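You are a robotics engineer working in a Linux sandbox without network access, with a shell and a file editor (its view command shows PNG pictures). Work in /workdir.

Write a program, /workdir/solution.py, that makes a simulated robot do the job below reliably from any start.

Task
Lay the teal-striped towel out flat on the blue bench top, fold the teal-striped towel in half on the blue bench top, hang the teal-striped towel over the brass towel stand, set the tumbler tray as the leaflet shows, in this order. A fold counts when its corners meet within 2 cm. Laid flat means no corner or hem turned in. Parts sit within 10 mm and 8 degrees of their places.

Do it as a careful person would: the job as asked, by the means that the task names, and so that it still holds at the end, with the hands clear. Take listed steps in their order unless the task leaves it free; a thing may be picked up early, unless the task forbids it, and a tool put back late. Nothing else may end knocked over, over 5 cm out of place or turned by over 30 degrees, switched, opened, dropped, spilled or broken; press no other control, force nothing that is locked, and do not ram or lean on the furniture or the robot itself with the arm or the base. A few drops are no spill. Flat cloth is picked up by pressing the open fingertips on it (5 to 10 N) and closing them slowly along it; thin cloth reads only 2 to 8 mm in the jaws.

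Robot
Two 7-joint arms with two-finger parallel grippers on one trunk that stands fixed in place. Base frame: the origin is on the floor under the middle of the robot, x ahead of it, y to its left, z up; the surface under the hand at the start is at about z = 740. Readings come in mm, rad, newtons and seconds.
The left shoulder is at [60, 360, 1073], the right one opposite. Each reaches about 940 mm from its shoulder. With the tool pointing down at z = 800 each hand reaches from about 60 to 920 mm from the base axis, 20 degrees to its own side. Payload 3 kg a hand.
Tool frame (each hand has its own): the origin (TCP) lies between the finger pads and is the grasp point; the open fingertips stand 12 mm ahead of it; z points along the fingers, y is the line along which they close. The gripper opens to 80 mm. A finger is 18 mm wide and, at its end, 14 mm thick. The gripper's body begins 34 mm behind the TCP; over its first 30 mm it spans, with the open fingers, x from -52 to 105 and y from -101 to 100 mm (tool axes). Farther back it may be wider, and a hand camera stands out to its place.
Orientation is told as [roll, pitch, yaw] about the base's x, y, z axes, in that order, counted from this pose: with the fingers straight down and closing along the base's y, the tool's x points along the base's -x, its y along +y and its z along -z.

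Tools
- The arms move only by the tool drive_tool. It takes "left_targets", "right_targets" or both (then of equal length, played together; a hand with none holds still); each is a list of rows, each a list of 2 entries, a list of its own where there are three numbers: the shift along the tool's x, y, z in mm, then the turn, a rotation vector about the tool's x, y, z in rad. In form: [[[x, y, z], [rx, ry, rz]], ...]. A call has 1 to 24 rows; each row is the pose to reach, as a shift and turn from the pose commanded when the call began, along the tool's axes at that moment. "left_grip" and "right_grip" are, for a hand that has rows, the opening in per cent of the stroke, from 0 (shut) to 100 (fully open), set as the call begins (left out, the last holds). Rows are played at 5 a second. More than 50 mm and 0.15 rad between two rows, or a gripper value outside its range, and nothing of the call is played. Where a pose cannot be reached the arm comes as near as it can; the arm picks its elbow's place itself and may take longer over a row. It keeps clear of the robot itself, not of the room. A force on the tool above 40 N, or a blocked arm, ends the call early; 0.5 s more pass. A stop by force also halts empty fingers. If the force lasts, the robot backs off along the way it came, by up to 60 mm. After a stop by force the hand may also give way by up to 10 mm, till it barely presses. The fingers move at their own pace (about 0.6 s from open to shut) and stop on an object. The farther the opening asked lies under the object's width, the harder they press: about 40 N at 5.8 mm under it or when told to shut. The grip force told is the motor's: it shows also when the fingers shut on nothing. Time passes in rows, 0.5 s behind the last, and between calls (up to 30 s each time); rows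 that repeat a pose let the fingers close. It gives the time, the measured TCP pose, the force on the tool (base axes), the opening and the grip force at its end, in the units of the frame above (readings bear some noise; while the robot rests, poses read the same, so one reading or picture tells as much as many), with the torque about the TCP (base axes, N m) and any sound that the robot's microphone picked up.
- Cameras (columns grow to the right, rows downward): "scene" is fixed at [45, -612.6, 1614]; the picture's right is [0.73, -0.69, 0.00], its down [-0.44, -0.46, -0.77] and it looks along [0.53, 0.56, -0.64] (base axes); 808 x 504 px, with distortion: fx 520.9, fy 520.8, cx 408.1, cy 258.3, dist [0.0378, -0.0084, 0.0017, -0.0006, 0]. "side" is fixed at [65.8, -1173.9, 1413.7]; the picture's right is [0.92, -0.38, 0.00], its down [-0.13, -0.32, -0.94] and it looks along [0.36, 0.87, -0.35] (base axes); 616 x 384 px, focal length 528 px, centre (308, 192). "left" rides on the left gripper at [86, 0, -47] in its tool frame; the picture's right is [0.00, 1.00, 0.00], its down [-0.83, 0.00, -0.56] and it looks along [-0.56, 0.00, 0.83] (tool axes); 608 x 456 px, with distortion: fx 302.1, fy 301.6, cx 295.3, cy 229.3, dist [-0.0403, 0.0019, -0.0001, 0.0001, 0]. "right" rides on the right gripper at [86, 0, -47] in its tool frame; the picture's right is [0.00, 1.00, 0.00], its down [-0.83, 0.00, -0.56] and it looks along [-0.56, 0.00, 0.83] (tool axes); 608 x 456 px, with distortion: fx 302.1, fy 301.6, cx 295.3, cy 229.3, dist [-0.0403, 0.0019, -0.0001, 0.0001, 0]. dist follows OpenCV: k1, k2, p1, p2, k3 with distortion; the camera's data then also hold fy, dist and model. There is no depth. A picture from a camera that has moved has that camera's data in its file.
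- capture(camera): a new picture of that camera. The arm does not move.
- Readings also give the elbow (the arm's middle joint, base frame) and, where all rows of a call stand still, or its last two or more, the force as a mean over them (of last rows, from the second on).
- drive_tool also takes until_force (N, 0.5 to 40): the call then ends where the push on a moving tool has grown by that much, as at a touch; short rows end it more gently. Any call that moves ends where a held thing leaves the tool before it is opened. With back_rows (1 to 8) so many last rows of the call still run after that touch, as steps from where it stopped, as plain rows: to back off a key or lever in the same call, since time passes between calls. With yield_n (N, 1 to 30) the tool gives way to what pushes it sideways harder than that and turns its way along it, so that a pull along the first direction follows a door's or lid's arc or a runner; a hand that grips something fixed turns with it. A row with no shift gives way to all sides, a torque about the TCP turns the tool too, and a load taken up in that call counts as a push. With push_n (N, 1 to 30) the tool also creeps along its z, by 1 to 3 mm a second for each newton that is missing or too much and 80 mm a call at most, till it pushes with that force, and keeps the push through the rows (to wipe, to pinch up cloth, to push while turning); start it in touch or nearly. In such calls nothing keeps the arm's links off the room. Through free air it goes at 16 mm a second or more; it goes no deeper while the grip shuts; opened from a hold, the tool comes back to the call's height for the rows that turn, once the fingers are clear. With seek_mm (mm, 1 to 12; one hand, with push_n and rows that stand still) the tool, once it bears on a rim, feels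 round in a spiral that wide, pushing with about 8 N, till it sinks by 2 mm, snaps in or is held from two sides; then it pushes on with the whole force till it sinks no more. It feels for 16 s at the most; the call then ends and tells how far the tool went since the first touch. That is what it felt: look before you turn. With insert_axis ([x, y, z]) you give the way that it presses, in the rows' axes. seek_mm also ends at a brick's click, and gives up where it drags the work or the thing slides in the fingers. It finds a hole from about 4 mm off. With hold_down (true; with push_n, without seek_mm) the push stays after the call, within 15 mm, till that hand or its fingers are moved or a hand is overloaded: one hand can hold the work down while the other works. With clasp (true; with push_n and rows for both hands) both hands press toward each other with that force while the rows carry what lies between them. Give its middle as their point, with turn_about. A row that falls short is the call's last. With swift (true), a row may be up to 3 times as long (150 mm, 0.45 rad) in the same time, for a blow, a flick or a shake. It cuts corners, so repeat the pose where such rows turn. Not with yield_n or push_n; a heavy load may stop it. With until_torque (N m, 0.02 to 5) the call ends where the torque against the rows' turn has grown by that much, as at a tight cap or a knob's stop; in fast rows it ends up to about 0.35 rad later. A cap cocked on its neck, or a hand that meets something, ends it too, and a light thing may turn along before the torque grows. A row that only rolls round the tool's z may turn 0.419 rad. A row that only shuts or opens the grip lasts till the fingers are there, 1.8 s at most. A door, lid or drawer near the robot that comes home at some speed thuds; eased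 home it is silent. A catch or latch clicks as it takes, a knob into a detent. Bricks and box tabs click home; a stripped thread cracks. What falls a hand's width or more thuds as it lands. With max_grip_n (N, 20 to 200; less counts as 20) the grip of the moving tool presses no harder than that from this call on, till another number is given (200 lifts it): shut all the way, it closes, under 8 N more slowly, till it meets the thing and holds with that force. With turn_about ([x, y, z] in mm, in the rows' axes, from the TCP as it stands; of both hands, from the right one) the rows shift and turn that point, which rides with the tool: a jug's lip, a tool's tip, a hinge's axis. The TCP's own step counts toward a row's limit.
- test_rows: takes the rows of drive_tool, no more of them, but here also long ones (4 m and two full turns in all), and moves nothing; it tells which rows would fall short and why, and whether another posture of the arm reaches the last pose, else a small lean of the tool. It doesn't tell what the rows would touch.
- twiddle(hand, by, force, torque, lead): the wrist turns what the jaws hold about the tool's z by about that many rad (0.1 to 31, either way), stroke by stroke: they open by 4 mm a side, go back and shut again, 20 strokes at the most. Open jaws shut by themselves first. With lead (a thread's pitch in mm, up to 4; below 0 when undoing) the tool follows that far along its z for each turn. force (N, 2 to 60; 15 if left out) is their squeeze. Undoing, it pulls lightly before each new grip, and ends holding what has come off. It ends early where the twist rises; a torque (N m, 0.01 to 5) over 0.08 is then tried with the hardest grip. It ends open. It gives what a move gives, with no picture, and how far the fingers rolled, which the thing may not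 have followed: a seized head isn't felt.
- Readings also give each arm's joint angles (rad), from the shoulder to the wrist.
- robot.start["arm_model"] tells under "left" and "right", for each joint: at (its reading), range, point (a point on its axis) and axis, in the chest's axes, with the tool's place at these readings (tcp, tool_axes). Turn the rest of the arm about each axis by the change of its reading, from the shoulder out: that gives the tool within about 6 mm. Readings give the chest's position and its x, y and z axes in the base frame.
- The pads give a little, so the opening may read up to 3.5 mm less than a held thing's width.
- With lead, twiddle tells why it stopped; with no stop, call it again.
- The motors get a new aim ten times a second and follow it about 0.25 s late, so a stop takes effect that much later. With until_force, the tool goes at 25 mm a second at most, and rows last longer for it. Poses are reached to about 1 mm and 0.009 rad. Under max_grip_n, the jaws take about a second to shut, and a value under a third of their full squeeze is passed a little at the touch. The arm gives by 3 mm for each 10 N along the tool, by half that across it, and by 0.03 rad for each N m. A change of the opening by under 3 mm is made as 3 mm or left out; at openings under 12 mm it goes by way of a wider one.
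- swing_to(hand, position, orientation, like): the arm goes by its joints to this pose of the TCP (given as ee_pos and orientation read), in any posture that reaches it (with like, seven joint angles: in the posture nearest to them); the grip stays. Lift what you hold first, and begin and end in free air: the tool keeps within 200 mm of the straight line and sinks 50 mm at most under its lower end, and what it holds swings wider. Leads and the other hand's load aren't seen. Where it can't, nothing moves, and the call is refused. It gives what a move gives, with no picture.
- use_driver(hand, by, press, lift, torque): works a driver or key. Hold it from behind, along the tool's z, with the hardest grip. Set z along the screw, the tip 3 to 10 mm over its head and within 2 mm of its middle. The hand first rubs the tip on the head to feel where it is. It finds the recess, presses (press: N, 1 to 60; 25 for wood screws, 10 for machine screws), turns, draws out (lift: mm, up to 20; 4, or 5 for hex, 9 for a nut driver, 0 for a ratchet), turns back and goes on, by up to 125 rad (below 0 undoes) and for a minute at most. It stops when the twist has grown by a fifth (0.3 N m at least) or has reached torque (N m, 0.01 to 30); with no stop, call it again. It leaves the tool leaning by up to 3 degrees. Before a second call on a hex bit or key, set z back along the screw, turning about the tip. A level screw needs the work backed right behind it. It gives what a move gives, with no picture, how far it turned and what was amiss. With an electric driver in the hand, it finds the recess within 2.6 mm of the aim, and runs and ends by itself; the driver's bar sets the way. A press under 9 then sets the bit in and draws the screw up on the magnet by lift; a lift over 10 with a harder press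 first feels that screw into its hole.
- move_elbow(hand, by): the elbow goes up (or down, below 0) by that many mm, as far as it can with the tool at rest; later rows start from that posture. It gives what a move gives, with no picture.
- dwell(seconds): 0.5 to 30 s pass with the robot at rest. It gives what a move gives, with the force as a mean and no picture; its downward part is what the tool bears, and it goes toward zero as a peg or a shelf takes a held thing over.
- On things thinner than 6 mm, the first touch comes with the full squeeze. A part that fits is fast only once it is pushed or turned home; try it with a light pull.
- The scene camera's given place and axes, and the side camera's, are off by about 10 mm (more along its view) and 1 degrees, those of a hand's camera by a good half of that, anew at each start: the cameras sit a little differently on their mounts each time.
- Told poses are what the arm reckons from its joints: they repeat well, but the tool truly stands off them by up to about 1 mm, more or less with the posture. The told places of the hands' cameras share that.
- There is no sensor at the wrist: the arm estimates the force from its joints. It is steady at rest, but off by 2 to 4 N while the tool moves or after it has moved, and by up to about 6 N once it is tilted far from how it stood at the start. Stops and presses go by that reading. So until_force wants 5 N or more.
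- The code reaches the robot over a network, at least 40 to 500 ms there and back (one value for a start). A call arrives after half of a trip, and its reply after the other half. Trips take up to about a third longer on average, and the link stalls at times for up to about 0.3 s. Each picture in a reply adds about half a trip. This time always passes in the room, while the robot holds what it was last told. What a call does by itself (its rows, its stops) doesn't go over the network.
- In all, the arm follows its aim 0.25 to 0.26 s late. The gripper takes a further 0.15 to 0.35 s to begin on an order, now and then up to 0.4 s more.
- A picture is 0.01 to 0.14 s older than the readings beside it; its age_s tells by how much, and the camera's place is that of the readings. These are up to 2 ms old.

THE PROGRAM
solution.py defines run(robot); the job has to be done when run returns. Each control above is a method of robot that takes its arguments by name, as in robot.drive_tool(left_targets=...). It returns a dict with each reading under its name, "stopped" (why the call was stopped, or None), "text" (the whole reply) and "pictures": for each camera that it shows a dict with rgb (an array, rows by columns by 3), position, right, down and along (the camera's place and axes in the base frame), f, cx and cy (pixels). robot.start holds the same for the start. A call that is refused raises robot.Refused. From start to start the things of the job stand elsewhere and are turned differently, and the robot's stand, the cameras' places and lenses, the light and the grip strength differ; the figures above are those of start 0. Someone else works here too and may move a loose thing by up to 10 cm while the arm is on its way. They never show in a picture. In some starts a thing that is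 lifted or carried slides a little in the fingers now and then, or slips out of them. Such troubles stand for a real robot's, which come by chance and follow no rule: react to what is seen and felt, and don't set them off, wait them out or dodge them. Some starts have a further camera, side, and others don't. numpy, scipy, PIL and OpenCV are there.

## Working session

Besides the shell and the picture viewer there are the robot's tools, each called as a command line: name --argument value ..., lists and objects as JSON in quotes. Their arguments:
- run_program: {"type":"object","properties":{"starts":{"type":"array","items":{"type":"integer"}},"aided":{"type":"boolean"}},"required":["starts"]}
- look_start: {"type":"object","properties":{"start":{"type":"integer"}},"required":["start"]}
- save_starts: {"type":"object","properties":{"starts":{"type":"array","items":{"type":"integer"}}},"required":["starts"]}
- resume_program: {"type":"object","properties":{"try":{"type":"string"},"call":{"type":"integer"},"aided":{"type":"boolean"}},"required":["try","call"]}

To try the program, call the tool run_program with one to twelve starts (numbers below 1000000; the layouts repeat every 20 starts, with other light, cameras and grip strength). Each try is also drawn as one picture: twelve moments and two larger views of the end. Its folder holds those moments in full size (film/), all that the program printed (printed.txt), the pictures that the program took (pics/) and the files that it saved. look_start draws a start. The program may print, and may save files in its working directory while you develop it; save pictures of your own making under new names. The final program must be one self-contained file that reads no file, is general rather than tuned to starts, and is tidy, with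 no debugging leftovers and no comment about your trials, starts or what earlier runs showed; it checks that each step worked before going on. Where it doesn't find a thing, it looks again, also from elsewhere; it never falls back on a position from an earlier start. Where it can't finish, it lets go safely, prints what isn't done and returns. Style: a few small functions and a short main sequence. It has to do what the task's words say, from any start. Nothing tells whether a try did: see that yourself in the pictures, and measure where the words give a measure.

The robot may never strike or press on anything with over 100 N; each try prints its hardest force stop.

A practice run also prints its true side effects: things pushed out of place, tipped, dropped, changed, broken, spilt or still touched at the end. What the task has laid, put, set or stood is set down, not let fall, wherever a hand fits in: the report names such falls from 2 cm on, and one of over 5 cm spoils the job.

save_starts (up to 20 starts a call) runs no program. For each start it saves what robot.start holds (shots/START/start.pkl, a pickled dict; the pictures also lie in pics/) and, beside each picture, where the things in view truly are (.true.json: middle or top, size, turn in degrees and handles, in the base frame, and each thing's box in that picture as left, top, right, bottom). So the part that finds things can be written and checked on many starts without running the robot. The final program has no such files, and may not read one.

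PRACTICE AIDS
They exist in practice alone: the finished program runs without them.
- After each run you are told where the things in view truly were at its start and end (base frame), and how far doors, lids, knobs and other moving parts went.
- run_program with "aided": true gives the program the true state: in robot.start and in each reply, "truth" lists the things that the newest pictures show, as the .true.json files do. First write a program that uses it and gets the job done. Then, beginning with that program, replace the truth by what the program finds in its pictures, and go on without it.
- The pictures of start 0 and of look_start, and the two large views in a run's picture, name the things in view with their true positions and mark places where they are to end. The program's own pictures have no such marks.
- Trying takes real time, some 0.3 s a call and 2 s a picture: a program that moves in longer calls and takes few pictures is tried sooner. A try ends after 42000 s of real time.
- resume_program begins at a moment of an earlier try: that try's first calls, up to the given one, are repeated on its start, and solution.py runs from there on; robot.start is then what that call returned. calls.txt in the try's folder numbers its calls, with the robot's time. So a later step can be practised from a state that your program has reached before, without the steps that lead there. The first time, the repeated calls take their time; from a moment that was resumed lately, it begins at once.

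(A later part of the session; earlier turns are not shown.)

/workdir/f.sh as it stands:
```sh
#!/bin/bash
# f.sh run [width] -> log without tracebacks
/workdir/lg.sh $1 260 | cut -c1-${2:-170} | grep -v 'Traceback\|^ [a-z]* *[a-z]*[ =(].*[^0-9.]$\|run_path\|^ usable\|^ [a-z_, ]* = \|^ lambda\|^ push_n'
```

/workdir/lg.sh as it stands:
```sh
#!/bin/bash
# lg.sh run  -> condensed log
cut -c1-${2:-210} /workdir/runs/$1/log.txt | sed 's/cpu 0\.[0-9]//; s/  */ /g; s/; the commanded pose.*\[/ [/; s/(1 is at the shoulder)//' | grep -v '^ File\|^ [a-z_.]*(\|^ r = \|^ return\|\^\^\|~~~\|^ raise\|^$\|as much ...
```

```bash
cd /workdir && python3 -c "
import cv2,numpy as np
cv2.imwrite('tmp/s.png',cv2.resize(np.hstack([cv2.imread(f'runs/{r}/pics/000_right.png') for r in ('066_start511','067_start509')]),None,fx=1.3,fy=1.3))"; ls runs/066_start511/pics; ls shots | tr '\n' ' '; ls shots/3 shots/3/pics; cat shots/3/pics/*scene*.true.json | head -c 2500
```

```text
000_left.json
000_left.png
000_right.json
000_right.png
000_scene.json
000_scene.png
000_side.json
000_side.png
0 1 10 11 12 13 14 15 16 17 18 19 2 3 4 5 6 7 8 9 shots/3:
pics
start.pkl

shots/3/pics:
000_left.json
000_left.png
000_left.true.json
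000_right.json
000_right.png
000_right.true.json
000_scene.json
000_scene.png
000_scene.true.json
000_side.json
000_side.png
000_side.true.json
{"time_s": 0.0, "things": [{"name": "teal-striped towel", "centre": [614.0, 87.0, 760.0], "corners": [[731.0, 123.0, 745.0], [536.0, 245.0, 744.0], [484.0, 23.0, 743.0], [686.0, 7.0, 764.0]], "top_z": 800.0, "own_corners": [[484.0, 23.0, 743.0], [598.0, 62.0, 743.0], [721.0, 75.0, 762.0], [536.0, 245.0, 744.0]], "lies_open": 0.33, "box": [294, 217, 389, 287]}, {"name": "blue bench top", "top": [815.0, 20.0, 740.0], "size": [1420.0, 680.0], "yaw": -90.0}, {"name": "tumbler tray", "centre": [548.0, -314.0, 744.0], "size": [200.0, 106.0, 9.0], "yaw": 85.0, "tilt": 0, "foot_top_z": [740.0, 749.0], "box": [379, 321, 461, 400]}, {"name": "round mat", "centre": [838.0, -199.0, 784.0], "size": [76.0, 76.0, 6.0], "yaw": -18.0, "tilt": 90, "foot_top_z": [744.0, 824.0], "box": [465, 255, 492, 273]}, {"name": "tooth glass", "centre": [678.0, -288.0, 783.0], "size": [59.0, 58.0, 85.0], "yaw": -87.0, "tilt": 180, "foot_top_z": [740.0, 825.0], "box": [442, 298, 465, 336]}, {"name": "round mat", "centre": [824.0, -241.0, 784.0], "size": [76.0, 76.0, 6.0], "yaw": -18.0, "tilt": 90, "foot_top_z": [744.0, 824.0], "box": [472, 267, 499, 285]}, {"name": "tooth glass", "centre": [719.0, -385.0, 783.0], "size": [59.0, 58.0, 85.0], "yaw": -122.0, "tilt": 180, "foot_top_z": [740.0, 825.0], "box": [479, 315, 505, 353]}]}
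```

View /workdir/tmp/s.png

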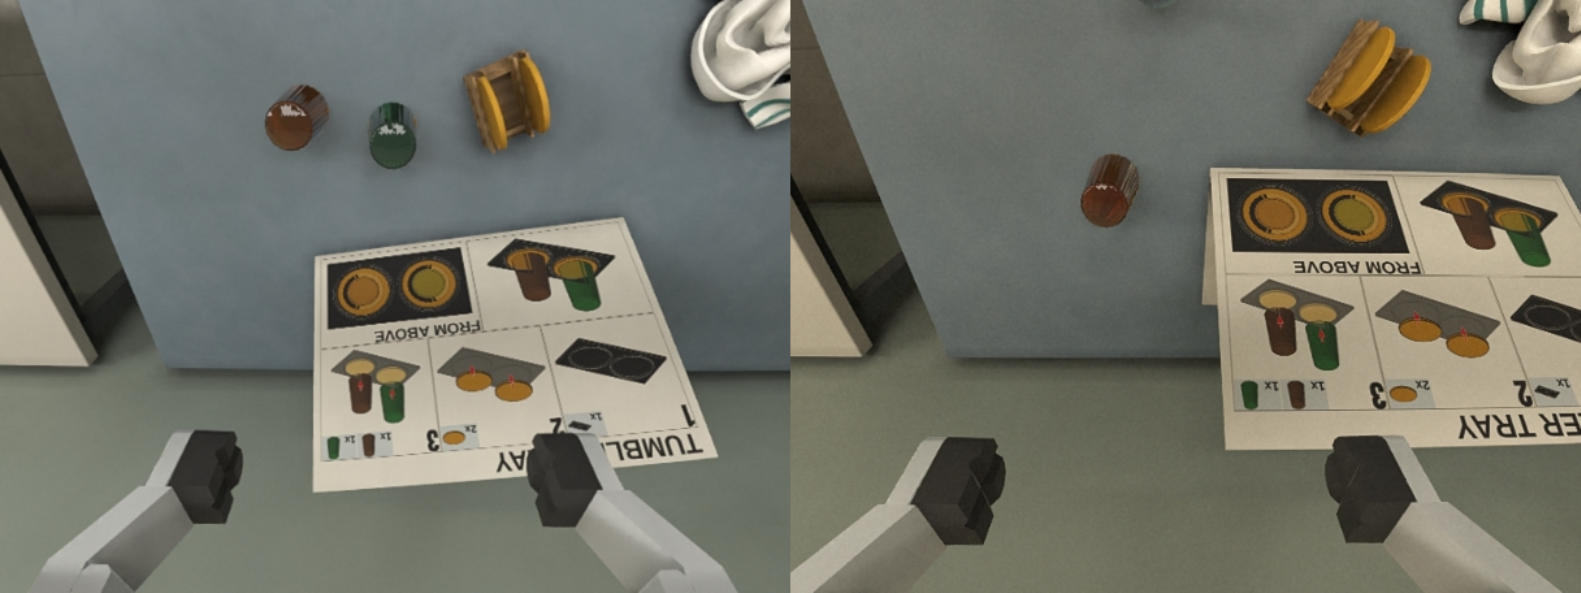

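run_program --starts '[609,601,603,606,607,610,613,614,615,616,618,619]'

```text
start 609: the program ran to its end; ended at 856 s after 492 calls; force stops 0; side effects: none; picture: runs/068_start609/film.png
truly, at the start (base frame, mm): 
truly, at the end (base frame, mm): teal-striped towel middle [460.0, 461.0, 913.0], its own corners [[317.0, 472.0, 864.0], [604.0, 484.0, 865.0], [613.0, 471.0, 854.0], [324.0, 458.0, 846.0]], 13% lying open; blue bench top top [565.0, 70.0, 740.0], turned -90.0 degrees; tumbler tray middle [301.0, -295.0, 744.0], turned -96.0 degrees; round mat middle [297.0, -342.0, 749.0], turned 116.0 degrees; tooth glass middle [307.0, -246.0, 795.0], turned -70.0 degrees; round mat middle [306.0, -246.0, 749.0], turned -57.0 degrees; tooth glass middle [298.0, -341.0, 795.0], turned -44.0 degrees
[240.8] SETBACK the fingers did not catch the towel flat_step>lay_anew>pinch_loose>pinch
[661.4] towel done ['corners', 'edge', 'edge', 'diagonal', 'edge'] 1
[843.5] tray done 1
The job is done.

start 601: the program ran to its end; ended at 438 s after 279 calls; force stops 0; side effects: none; picture: runs/068_start601/film.png
truly, at the start (base frame, mm): 
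truly, at the end (base frame, mm): teal-striped towel middle [606.0, 411.0, 913.0], its own corners [[751.0, 431.0, 861.0], [459.0, 428.0, 872.0], [461.0, 422.0, 850.0], [753.0, 424.0, 851.0]], 13% lying open; blue bench top top [715.0, 20.0, 740.0], turned -90.0 degrees; tumbler tray middle [478.0, -152.0, 744.0], turned 84.0 degrees; round mat middle [474.0, -201.0, 749.0], turned 117.0 degrees; tooth glass middle [484.0, -104.0, 795.0], turned -71.0 degrees; round mat middle [483.0, -108.0, 749.0], turned 115.0 degrees; tooth glass middle [475.0, -198.0, 795.0], turned -71.0 degrees
[280.6] towel done ['corners'] 0
[430.4] tray done 0
The job is done.

start 603: the program ran to its end; ended at 647 s after 427 calls; force stops 0; side effects: none; picture: runs/068_start603/film.png
truly, at the start (base frame, mm): teal-striped towel middle [614.0, 87.0, 760.0], its own corners [[484.0, 23.0, 743.0], [598.0, 62.0, 743.0], [721.0, 75.0, 762.0], [536.0, 245.0, 744.0]], 33% lying open; blue bench top top [815.0, 20.0, 740.0], turned -90.0 degrees; tumbler tray middle [548.0, -314.0, 744.0], turned 85.0 degrees; round mat middle [838.0, -199.0, 784.0], turned -18.0 degrees; tooth glass middle [678.0, -288.0, 783.0], turned -87.0 degrees; round mat middle [824.0, -241.0, 784.0], turned -18.0 degrees; tooth glass middle [719.0, -385.0, 783.0], turned -122.0 degrees
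truly, at the end (base frame, mm): teal-striped towel middle [697.0, 410.0, 913.0], its own corners [[842.0, 435.0, 866.0], [547.0, 432.0, 878.0], [548.0, 422.0, 856.0], [837.0, 413.0, 854.0]], 14% lying open; blue bench top top [815.0, 20.0, 740.0], turned -90.0 degrees; tumbler tray middle [548.0, -314.0, 744.0], turned 85.0 degrees; round mat middle [547.0, -360.0, 749.0], turned 115.0 degrees; tooth glass middle [555.0, -266.0, 795.0], turned -102.0 degrees; round mat middle [553.0, -270.0, 749.0], turned 115.0 degrees; tooth glass middle [546.0, -359.0, 795.0], turned -123.0 degrees
[ 95.8] SETBACK stopped in row 5 (left hand): the held thing left the tool; the commanded pose is now the measured one flat_step>lay_anew>take_near_edge>move
[165.7] SETBACK the fingers did not catch the towel flat_step>lay_anew>take_near_edge>pinch_loose>pinch
[492.5] towel done ['diagonal', 'edge'] 2
[641.3] tray done 2
The job is done.

start 606: the program ran to its end; ended at 404 s after 283 calls; force stops 5, the hardest at 131 N; side effects: none; picture: runs/068_start606/film.png
truly, at the start (base frame, mm): 
truly, at the end (base frame, mm): 
[243.0] towel done ['corners'] 0
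[260.8] SETBACK stopped in row 14 (right hand): the held thing left the tool; the commanded pose is now the measured one mat_step>lay_mat>set_down>go>move
[282.4] SETBACK stopped in row 3 (right hand): the force on the tool passed its limit at 71 N (the readings are from after the stop); th mat_step>move_fallen_mat>slide>move
[305.3] SETBACK stopped in row 3 (right hand): the force on the tool passed its limit at 40 N (the readings are from after the stop); th mat_step>move_fallen_mat>slide>press>move
[324.5] SETBACK stopped in row 3 (right hand): the force on the tool passed its limit at 131 N (the readings are from after the stop); t mat_step>move_fallen_mat>slide>move
[365.7] SETBACK the tray was not found mat_step>find
[385.1] SETBACK the tray was not found mat_step>find
[402.8] SETBACK the tray was not found mat_step>find
Not done: set the tumbler tray (the tray was not found).

start 607: the program ran to its end; ended at 404 s after 254 calls; force stops 0; side effects: none; picture: runs/068_start607/film.png
truly, at the start (base frame, mm): 
truly, at the end (base frame, mm): teal-striped towel middle [511.0, 361.0, 913.0], its own corners [[656.0, 384.0, 861.0], [365.0, 379.0, 872.0], [366.0, 370.0, 847.0], [660.0, 378.0, 851.0]], 13% lying open; blue bench top top [615.0, -30.0, 740.0], turned -90.0 degrees; tumbler tray middle [391.0, -383.0, 744.0], turned 99.0 degrees; round mat middle [398.0, -430.0, 749.0], turned 114.0 degrees; tooth glass middle [384.0, -333.0, 795.0], turned -97.0 degrees; round mat middle [381.0, -335.0, 749.0], turned -54.0 degrees; tooth glass middle [399.0, -427.0, 795.0], turned -95.0 degrees; coaster rack middle [597.0, -273.0, 757.0], turned -69.0 degrees
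[250.2] towel done ['corners'] 0
[398.0] tray done 0
The job is done.

start 610: the program ran to its end; ended at 370 s after 274 calls; force stops 0; side effects: none; picture: runs/068_start610/film.png
truly, at the start (base frame, mm): 
truly, at the end (base frame, mm): teal-striped towel middle [462.0, 261.0, 913.0], its own corners [[604.0, 280.0, 854.0], [312.0, 280.0, 869.0], [316.0, 277.0, 848.0], [606.0, 273.0, 847.0]], 12% lying open; blue bench top top [565.0, -130.0, 740.0], turned -90.0 degrees; tumbler tray middle [309.0, -570.0, 744.0], turned 106.0 degrees; round mat middle [321.0, -616.0, 749.0], turned 116.0 degrees; tooth glass middle [296.0, -525.0, 795.0], turned -94.0 degrees; round mat middle [296.0, -527.0, 749.0], turned 117.0 degrees; tooth glass middle [322.0, -613.0, 795.0], turned -47.0 degrees; coaster rack middle [533.0, -372.0, 757.0], turned -83.0 degrees
[239.0] towel done ['corners'] 0
[364.6] tray done 0
The job is done.

start 613: the program ran to its end; ended at 346 s after 268 calls; force stops 0; side effects: none; picture: runs/068_start613/film.png
truly, at the start (base frame, mm): 
truly, at the end (base frame, mm): teal-striped towel middle [607.0, 411.0, 913.0], its own corners [[749.0, 434.0, 860.0], [460.0, 425.0, 873.0], [462.0, 419.0, 848.0], [754.0, 428.0, 850.0]], 13% lying open; blue bench top top [715.0, 20.0, 740.0], turned -90.0 degrees; tumbler tray middle [467.0, -296.0, 744.0], turned -125.0 degrees; round mat middle [439.0, -338.0, 750.0], turned 115.0 degrees; tooth glass middle [494.0, -258.0, 795.0], turned -90.0 degrees; round mat middle [494.0, -260.0, 749.0], turned 116.0 degrees; tooth glass middle [441.0, -336.0, 796.0], turned -67.0 degrees
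[216.0] towel done ['corners'] 0
[339.9] tray done 0
The job is done.

start 614: the program ran to its end; ended at 344 s after 269 calls; force stops 0; side effects: none; picture: runs/068_start614/film.png
truly, at the start (base frame, mm): 
truly, at the end (base frame, mm): teal-striped towel middle [608.0, 411.0, 913.0], its own corners [[752.0, 433.0, 860.0], [459.0, 429.0, 875.0], [462.0, 425.0, 850.0], [753.0, 427.0, 850.0]], 14% lying open; blue bench top top [715.0, 20.0, 740.0], turned -90.0 degrees; tumbler tray middle [455.0, -320.0, 744.0], turned 102.0 degrees; round mat middle [464.0, -367.0, 749.0], turned 115.0 degrees; tooth glass middle [445.0, -274.0, 795.0], turned -80.0 degrees; round mat middle [444.0, -275.0, 749.0], turned 115.0 degrees; tooth glass middle [466.0, -365.0, 795.0], turned -83.0 degrees
[209.2] towel done ['corners'] 0
[334.0] tray done 0
The job is done.

start 615: the program ran to its end; ended at 383 s after 280 calls; force stops 0; side effects: none; picture: runs/068_start615/film.png
truly, at the start (base frame, mm): 
truly, at the end (base frame, mm): teal-striped towel middle [560.0, 361.0, 913.0], its own corners [[706.0, 383.0, 864.0], [417.0, 381.0, 872.0], [414.0, 377.0, 849.0], [707.0, 376.0, 854.0]], 13% lying open; blue bench top top [665.0, -30.0, 740.0], turned -90.0 degrees; tumbler tray middle [424.0, -278.0, 744.0], turned -78.0 degrees; round mat middle [433.0, -325.0, 749.0], turned 115.0 degrees; tooth glass middle [416.0, -230.0, 795.0], turned -112.0 degrees; round mat middle [413.0, -233.0, 749.0], turned 116.0 degrees; tooth glass middle [434.0, -321.0, 795.0], turned -68.0 degrees; coaster rack middle [625.0, -316.0, 757.0], turned -97.0 degrees
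[203.4] towel done ['corners'] 0
[270.7] SETBACK the fingers missed the green glass_step>pick_up
[377.4] tray done 1
The job is done.

start 616: the program ran to its end; ended at 353 s after 271 calls; force stops 0; side effects: none; picture: runs/068_start616/film.png
truly, at the start (base frame, mm): 
truly, at the end (base frame, mm): teal-striped towel middle [513.0, 410.0, 913.0], its own corners [[657.0, 432.0, 868.0], [367.0, 428.0, 876.0], [368.0, 422.0, 853.0], [661.0, 424.0, 858.0]], 13% lying open; blue bench top top [615.0, 20.0, 740.0], turned -90.0 degrees; tumbler tray middle [382.0, -366.0, 744.0], turned -107.0 degrees; round mat middle [369.0, -411.0, 749.0], turned 113.0 degrees; tooth glass middle [397.0, -322.0, 795.0], turned -61.0 degrees; round mat middle [396.0, -321.0, 749.0], turned 114.0 degrees; tooth glass middle [371.0, -411.0, 795.0], turned -98.0 degrees
[207.3] towel done ['corners'] 0
[348.5] tray done 0
The job is done.

start 618: the program ran to its end; ended at 418 s after 285 calls; force stops 1, the hardest at 58 N; side effects: none; picture: runs/068_start618/film.png
truly, at the start (base frame, mm): 
truly, at the end (base frame, mm): teal-striped towel middle [510.0, 411.0, 913.0], its own corners [[655.0, 434.0, 866.0], [367.0, 427.0, 866.0], [367.0, 424.0, 845.0], [658.0, 434.0, 855.0]], 13% lying open; blue bench top top [615.0, 20.0, 740.0], turned -90.0 degrees; tumbler tray middle [386.0, -281.0, 744.0], turned -102.0 degrees; round mat middle [377.0, -330.0, 749.0], turned 115.0 degrees; tooth glass middle [397.0, -235.0, 795.0], turned -48.0 degrees; round mat middle [396.0, -233.0, 749.0], turned -56.0 degrees; tooth glass middle [379.0, -325.0, 795.0], turned -78.0 degrees
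[218.7] towel done ['corners'] 0
[295.5] SETBACK stopped in row 3 (right hand): the held thing left the tool; the commanded pose is now the measured one glass_step>pick_up>move
[404.7] tray done 1
The job is done.

start 619: the program ran to its end; ended at 393 s after 272 calls; force stops 1, the hardest at 47 N; side effects: none; picture: runs/068_start619/film.png
truly, at the start (base frame, mm): 
truly, at the end (base frame, mm): teal-striped towel middle [459.0, 311.0, 913.0], its own corners [[602.0, 331.0, 857.0], [313.0, 328.0, 869.0], [314.0, 323.0, 845.0], [607.0, 326.0, 847.0]], 13% lying open; blue bench top top [565.0, -80.0, 740.0], turned -90.0 degrees; tumbler tray middle [343.0, -443.0, 744.0], turned -85.0 degrees; round mat middle [349.0, -492.0, 749.0], turned 116.0 degrees; tooth glass middle [341.0, -395.0, 795.0], turned -97.0 degrees; round mat middle [338.0, -398.0, 749.0], turned 100.0 degrees; tooth glass middle [349.0, -488.0, 795.0], turned -65.0 degrees; coaster rack middle [485.0, -308.0, 757.0], turned -91.0 degrees
[203.9] towel done ['corners'] 0
[323.9] SETBACK stopped in row 3 (right hand): the held thing left the tool; the commanded pose is now the measured one glass_step>pick_up>move
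[386.8] tray done 1
The job is done.
```

```bash
cd /workdir && cat make.sh && wc -l src/*.py && ./f.sh 068_start606 220 | grep -v "locate\|posture\| edge -\?1 " | tail -80
```

```text
#!/bin/bash
# make.sh [dev tail files...]; without arguments: the final program
cd /workdir
if [ $# = 0 ]; then cat src/p[1-9].py | grep -v '^ *\(DEBUG\|FAILED\|CHECKPOINT\)(' > solution.py; else cat src/p[1-9].py "$@" > solution.py; fi
python3 -m pyflakes solution.py 2>/dev/null; python3 -c "import ast;ast.parse(open('solution.py').read())"; wc -l solution.py
   79 src/dev.py
   16 src/layouts.py
  421 src/p1.py
  210 src/p2.py
   96 src/p3.py
  454 src/p4.py
  204 src/p5.py
  187 src/p6.py
   85 src/p7.py
    4 src/t.py
   15 src/t0.py
   25 src/t_drop.py
    4 src/t_job.py
 1800 total
[ 20.2] flat [0.86, 0.6, 0.48, 0.42] [309. 307. 307. 309.] [ 332. 80. 296. -124. 338. 75. 278. -114.]
[ 20.2] plan_flat corners [396. -29. 0.] L [ 337. -49. 1136. -0. 9. 0.] 0.0 R [ 420. -450. 1121. 0. 0. 32.] 80.0 
[ 33.0] pinch left L [ 332. 74. 756. 0. 0. -106.] 4.0 R [ 420. -450. 1121. 0. 0. 32.] 80.0 
[ 48.6] slide right L [363. 116. 827. 0. 0. -90.] 3.8 R [241. -88. 854. -0. 0. -29.] 0.0 
[ 63.0] pinch right L [364. 117. 827. 0. 0. -90.] 3.8 R [ 259. -101. 756. 0. -0. 59.] 4.2 
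[ 63.0] take_near_edge L [364. 117. 827. 0. 0. -90.] 3.8 R [ 259. -101. 756. 0. -0. 59.] 4.2 
[ 79.5] spread L [295. 189. 773. 0. 45. -90.] 3.8 R [ 294. -247. 773. 0. 26. 90.] 4.2 
[ 90.8] flat [0.75, 0.83, 0.81, 0.84] [48. 50. 50. 8.] [ 286. 210. 273. -182. 536. 195. 515. -243.]
[ 90.8] blunt [4. 7. 4. 4.]
[102.9] slide right L [ 351. -29. 1135. 0. 9. 0.] 0.0 R [ 264. -179. 843. 1. 30. 66.] 0.0 
[102.9] smooth right L [ 351. -29. 1135. 0. 9. 0.] 0.0 R [ 264. -179. 843. 1. 30. 66.] 0.0 
[109.5] flat [0.84, 0.94, 0.84, 0.81] [3. 3. 1. 2.] [ 283. 210. 245. -226. 539. 190. 502. -249.]
[109.5] blunt [6. 6. 5. 5.]
[109.5] CHECKPOINT flat
[113.9] hem_shift [-2. 60.] L [ 347. -178. 1087. 0. 9. 0.] 0.0 R [ 420. -449. 1120. 0. 0. 32.] 79.8 
[123.8] slide left L [382. -65. 852. 0. 0. -65.] 70.0 R [ 420. -450. 1120. 0. 0. 32.] 79.8 
[128.0] hem_shift L [ 348. -117. 1086. 0. 9. 0.] 0.0 R [ 420. -451. 1120. 0. -0. 32.] 79.8 
[137.7] pinch left L [ 253. -162. 755. 0. -0. -7.] 6.5 R [ 420. -450. 1120. 0. -0. 32.] 79.8 
[153.7] pinch right L [ 259. -140. 797. -18. -0. -7.] 4.2 R [ 491. -198. 756. -0. 10. 170.] 4.2 
[153.7] plan_fold [280. -34. 0.] L [ 259. -140. 797. -18. -0. -7.] 4.2 R [ 491. -198. 756. -0. 10. 170.] 4.2 
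[168.6] lower [280. -34. 0.] [283. -24. -1.] [4. 4.] 254.0
[182.3] fold error [-7. 2. -9. -3.] [283. -24. -1.]
[182.3] CHECKPOINT fold
[197.9] pinch left L [445. 101. 758. 0. 0. -94.] 12.2 R [ 420. -450. 1120. -0. 0. 33.] 80.0 
[208.8] pinch right L [445. 101. 759. 0. 0. -94.] 12.0 R [ 435. -159. 759. -0. 0. 94.] 12.2 
[240.1] hangs 1.00
[240.1] CHECKPOINT hang
[243.0] towel done ['corners'] 0
 search tray -> [ 329.5 -587.6 68.6] 0.82
[257.0] pick_up mat L [ 421. 450. 1120. -0. 0. -33.] 80.0 R [ 402. -326. 920. 0. -0. -17.] 5.0 
 [260.8] stop/sound: stopped in row 14 (right hand): the held thing left the tool ['heard: thud']
[260.8] SETBACK stopped in row 14 (right hand): the held thing left the tool; the commanded pose is now the measured one mat_step>lay_mat>set_down>go>move
 search tray -> [ 330.9 -588.4 68.2] 0.72
 search mat -> [ 392. -582.8 30. ] 0.77
 search mat -> [ 391. -588.3 28.6] 0.79
 search mat -> [ 391. -584. 1.5] 0.85
 search mat -> [ 385.6 -581.7 18.2] 0.82
 [282.4] stop/sound: stopped in row 3 (right hand): the force on the tool passed its limit at 71 N (the readings are from after the stop) []
[282.4] SETBACK stopped in row 3 (right hand): the force on the tool passed its limit at 71 N (the readings are from after the stop); th mat_step>move_fallen_mat>slide>move
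During handling of the above exception, another exception occurred:
[282.4] lay_down L [ 421. 450. 1120. 0. -0. -33.] 80.0 R [ 368. -576. 767. -0. 0. 40.] 10.0 
 search tray -> [ 329.7 -587.1 68.9] 0.72
 search mat -> [ 396.4 -590.4 -2.1] 0.89
 search mat -> [ 393.1 -587.5 46.3] 0.84
 [304.1] stop/sound: stopped in row 2 (right hand): the force on the tool passed its limit at 49 N (the readings are from after the stop) []
 [305.3] stop/sound: stopped in row 3 (right hand): the force on the tool passed its limit at 40 N (the readings are from after the stop) []
[305.3] SETBACK stopped in row 3 (right hand): the force on the tool passed its limit at 40 N (the readings are from after the stop); th mat_step>move_fallen_mat>slide>press>move
During handling of the above exception, another exception occurred:
[305.3] lay_down L [ 421. 449. 1120. 0. 0. -33.] 80.0 R [ 413. -619. 762. 0. -0. 65.] 0.0 
 search tray -> [ 330.7 -588.9 68.6] 0.76
 search mat -> [ 385.7 -584.8 -0.2] 0.81
 search mat -> [ 384.1 -588.9 0. ] 0.82
 [324.5] stop/sound: stopped in row 3 (right hand): the force on the tool passed its limit at 131 N (the readings are from after the stop) []
[324.5] SETBACK stopped in row 3 (right hand): the force on the tool passed its limit at 131 N (the readings are from after the stop); t mat_step>move_fallen_mat>slide>move
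During handling of the above exception, another exception occurred:
[324.5] lay_down L [ 421. 450. 1120. 0. 0. -33.] 80.0 R [ 362. -578. 767. -0. 1. 40.] 1.0 
 search tray -> [ 329.8 -588. 68.3] 0.74
 search mat -> [ 382.1 -580.8 -3. ] 0.81
 search mat -> [ 378.1 -583.3 135.6] 0.86
 [344.2] stop/sound: stopped in row 4 (right hand): the force on the tool passed its limit at 40 N (the readings are from after the stop) []
[348.3] slide right L [ 421. 450. 1120. 0. 0. -33.] 80.0 R [ 294. -583. 858. 0. -0. 65.] 0.0 
 search tray -> [ 283.6 -582.7 31.4] 0.32
 search tray -> [ 358.3 -647. 159.6] 0.37
 search tray -> [ 390.6 -562.2 159. ] 0.37
 search tray -> [ 357. -649.5 157.8] 0.39
[365.7] SETBACK the tray was not found mat_step>find
[365.7] lay_down L [ 421. 450. 1120. -0. 0. -33.] 80.0 R [ 310. -663. 1048. -0. -1. 75.] 79.5 
 search tray -> [ 267.4 -615.3 159.5] 0.40
 search tray -> [ 391.1 -560.3 160.6] 0.39
 search tray -> [ 267.5 -614.4 159.1] 0.36
 search tray -> [ 258.7 -621.7 28. ] 0.34
[385.1] SETBACK the tray was not found mat_step>find
[385.1] lay_down L [ 421. 450. 1120. 0. 0. -33.] 80.0 R [ 263. -626. 1048. -0. -1. 30.] 79.5 
 search tray -> [ 216.5 -609. 120. ] 0.30
 search tray -> [ 356.9 -649.8 158.1] 0.40
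 search tray -> [ 267.9 -611.3 156.9] 0.40
 search tray -> [ 357.4 -648.6 159. ] 0.37
[402.8] SETBACK the tray was not found mat_step>find
[402.8] lay_down L [ 421. 450. 1120. 0. 0. -33.] 80.0 R [ 350. -664. 1047. 0. -1. 105.] 79.5 
[402.8] lay_down L [ 421. 450. 1120. 0. 0. -33.] 80.0 R [ 350. -664. 1047. 0. -1. 105.] 79.5 
```

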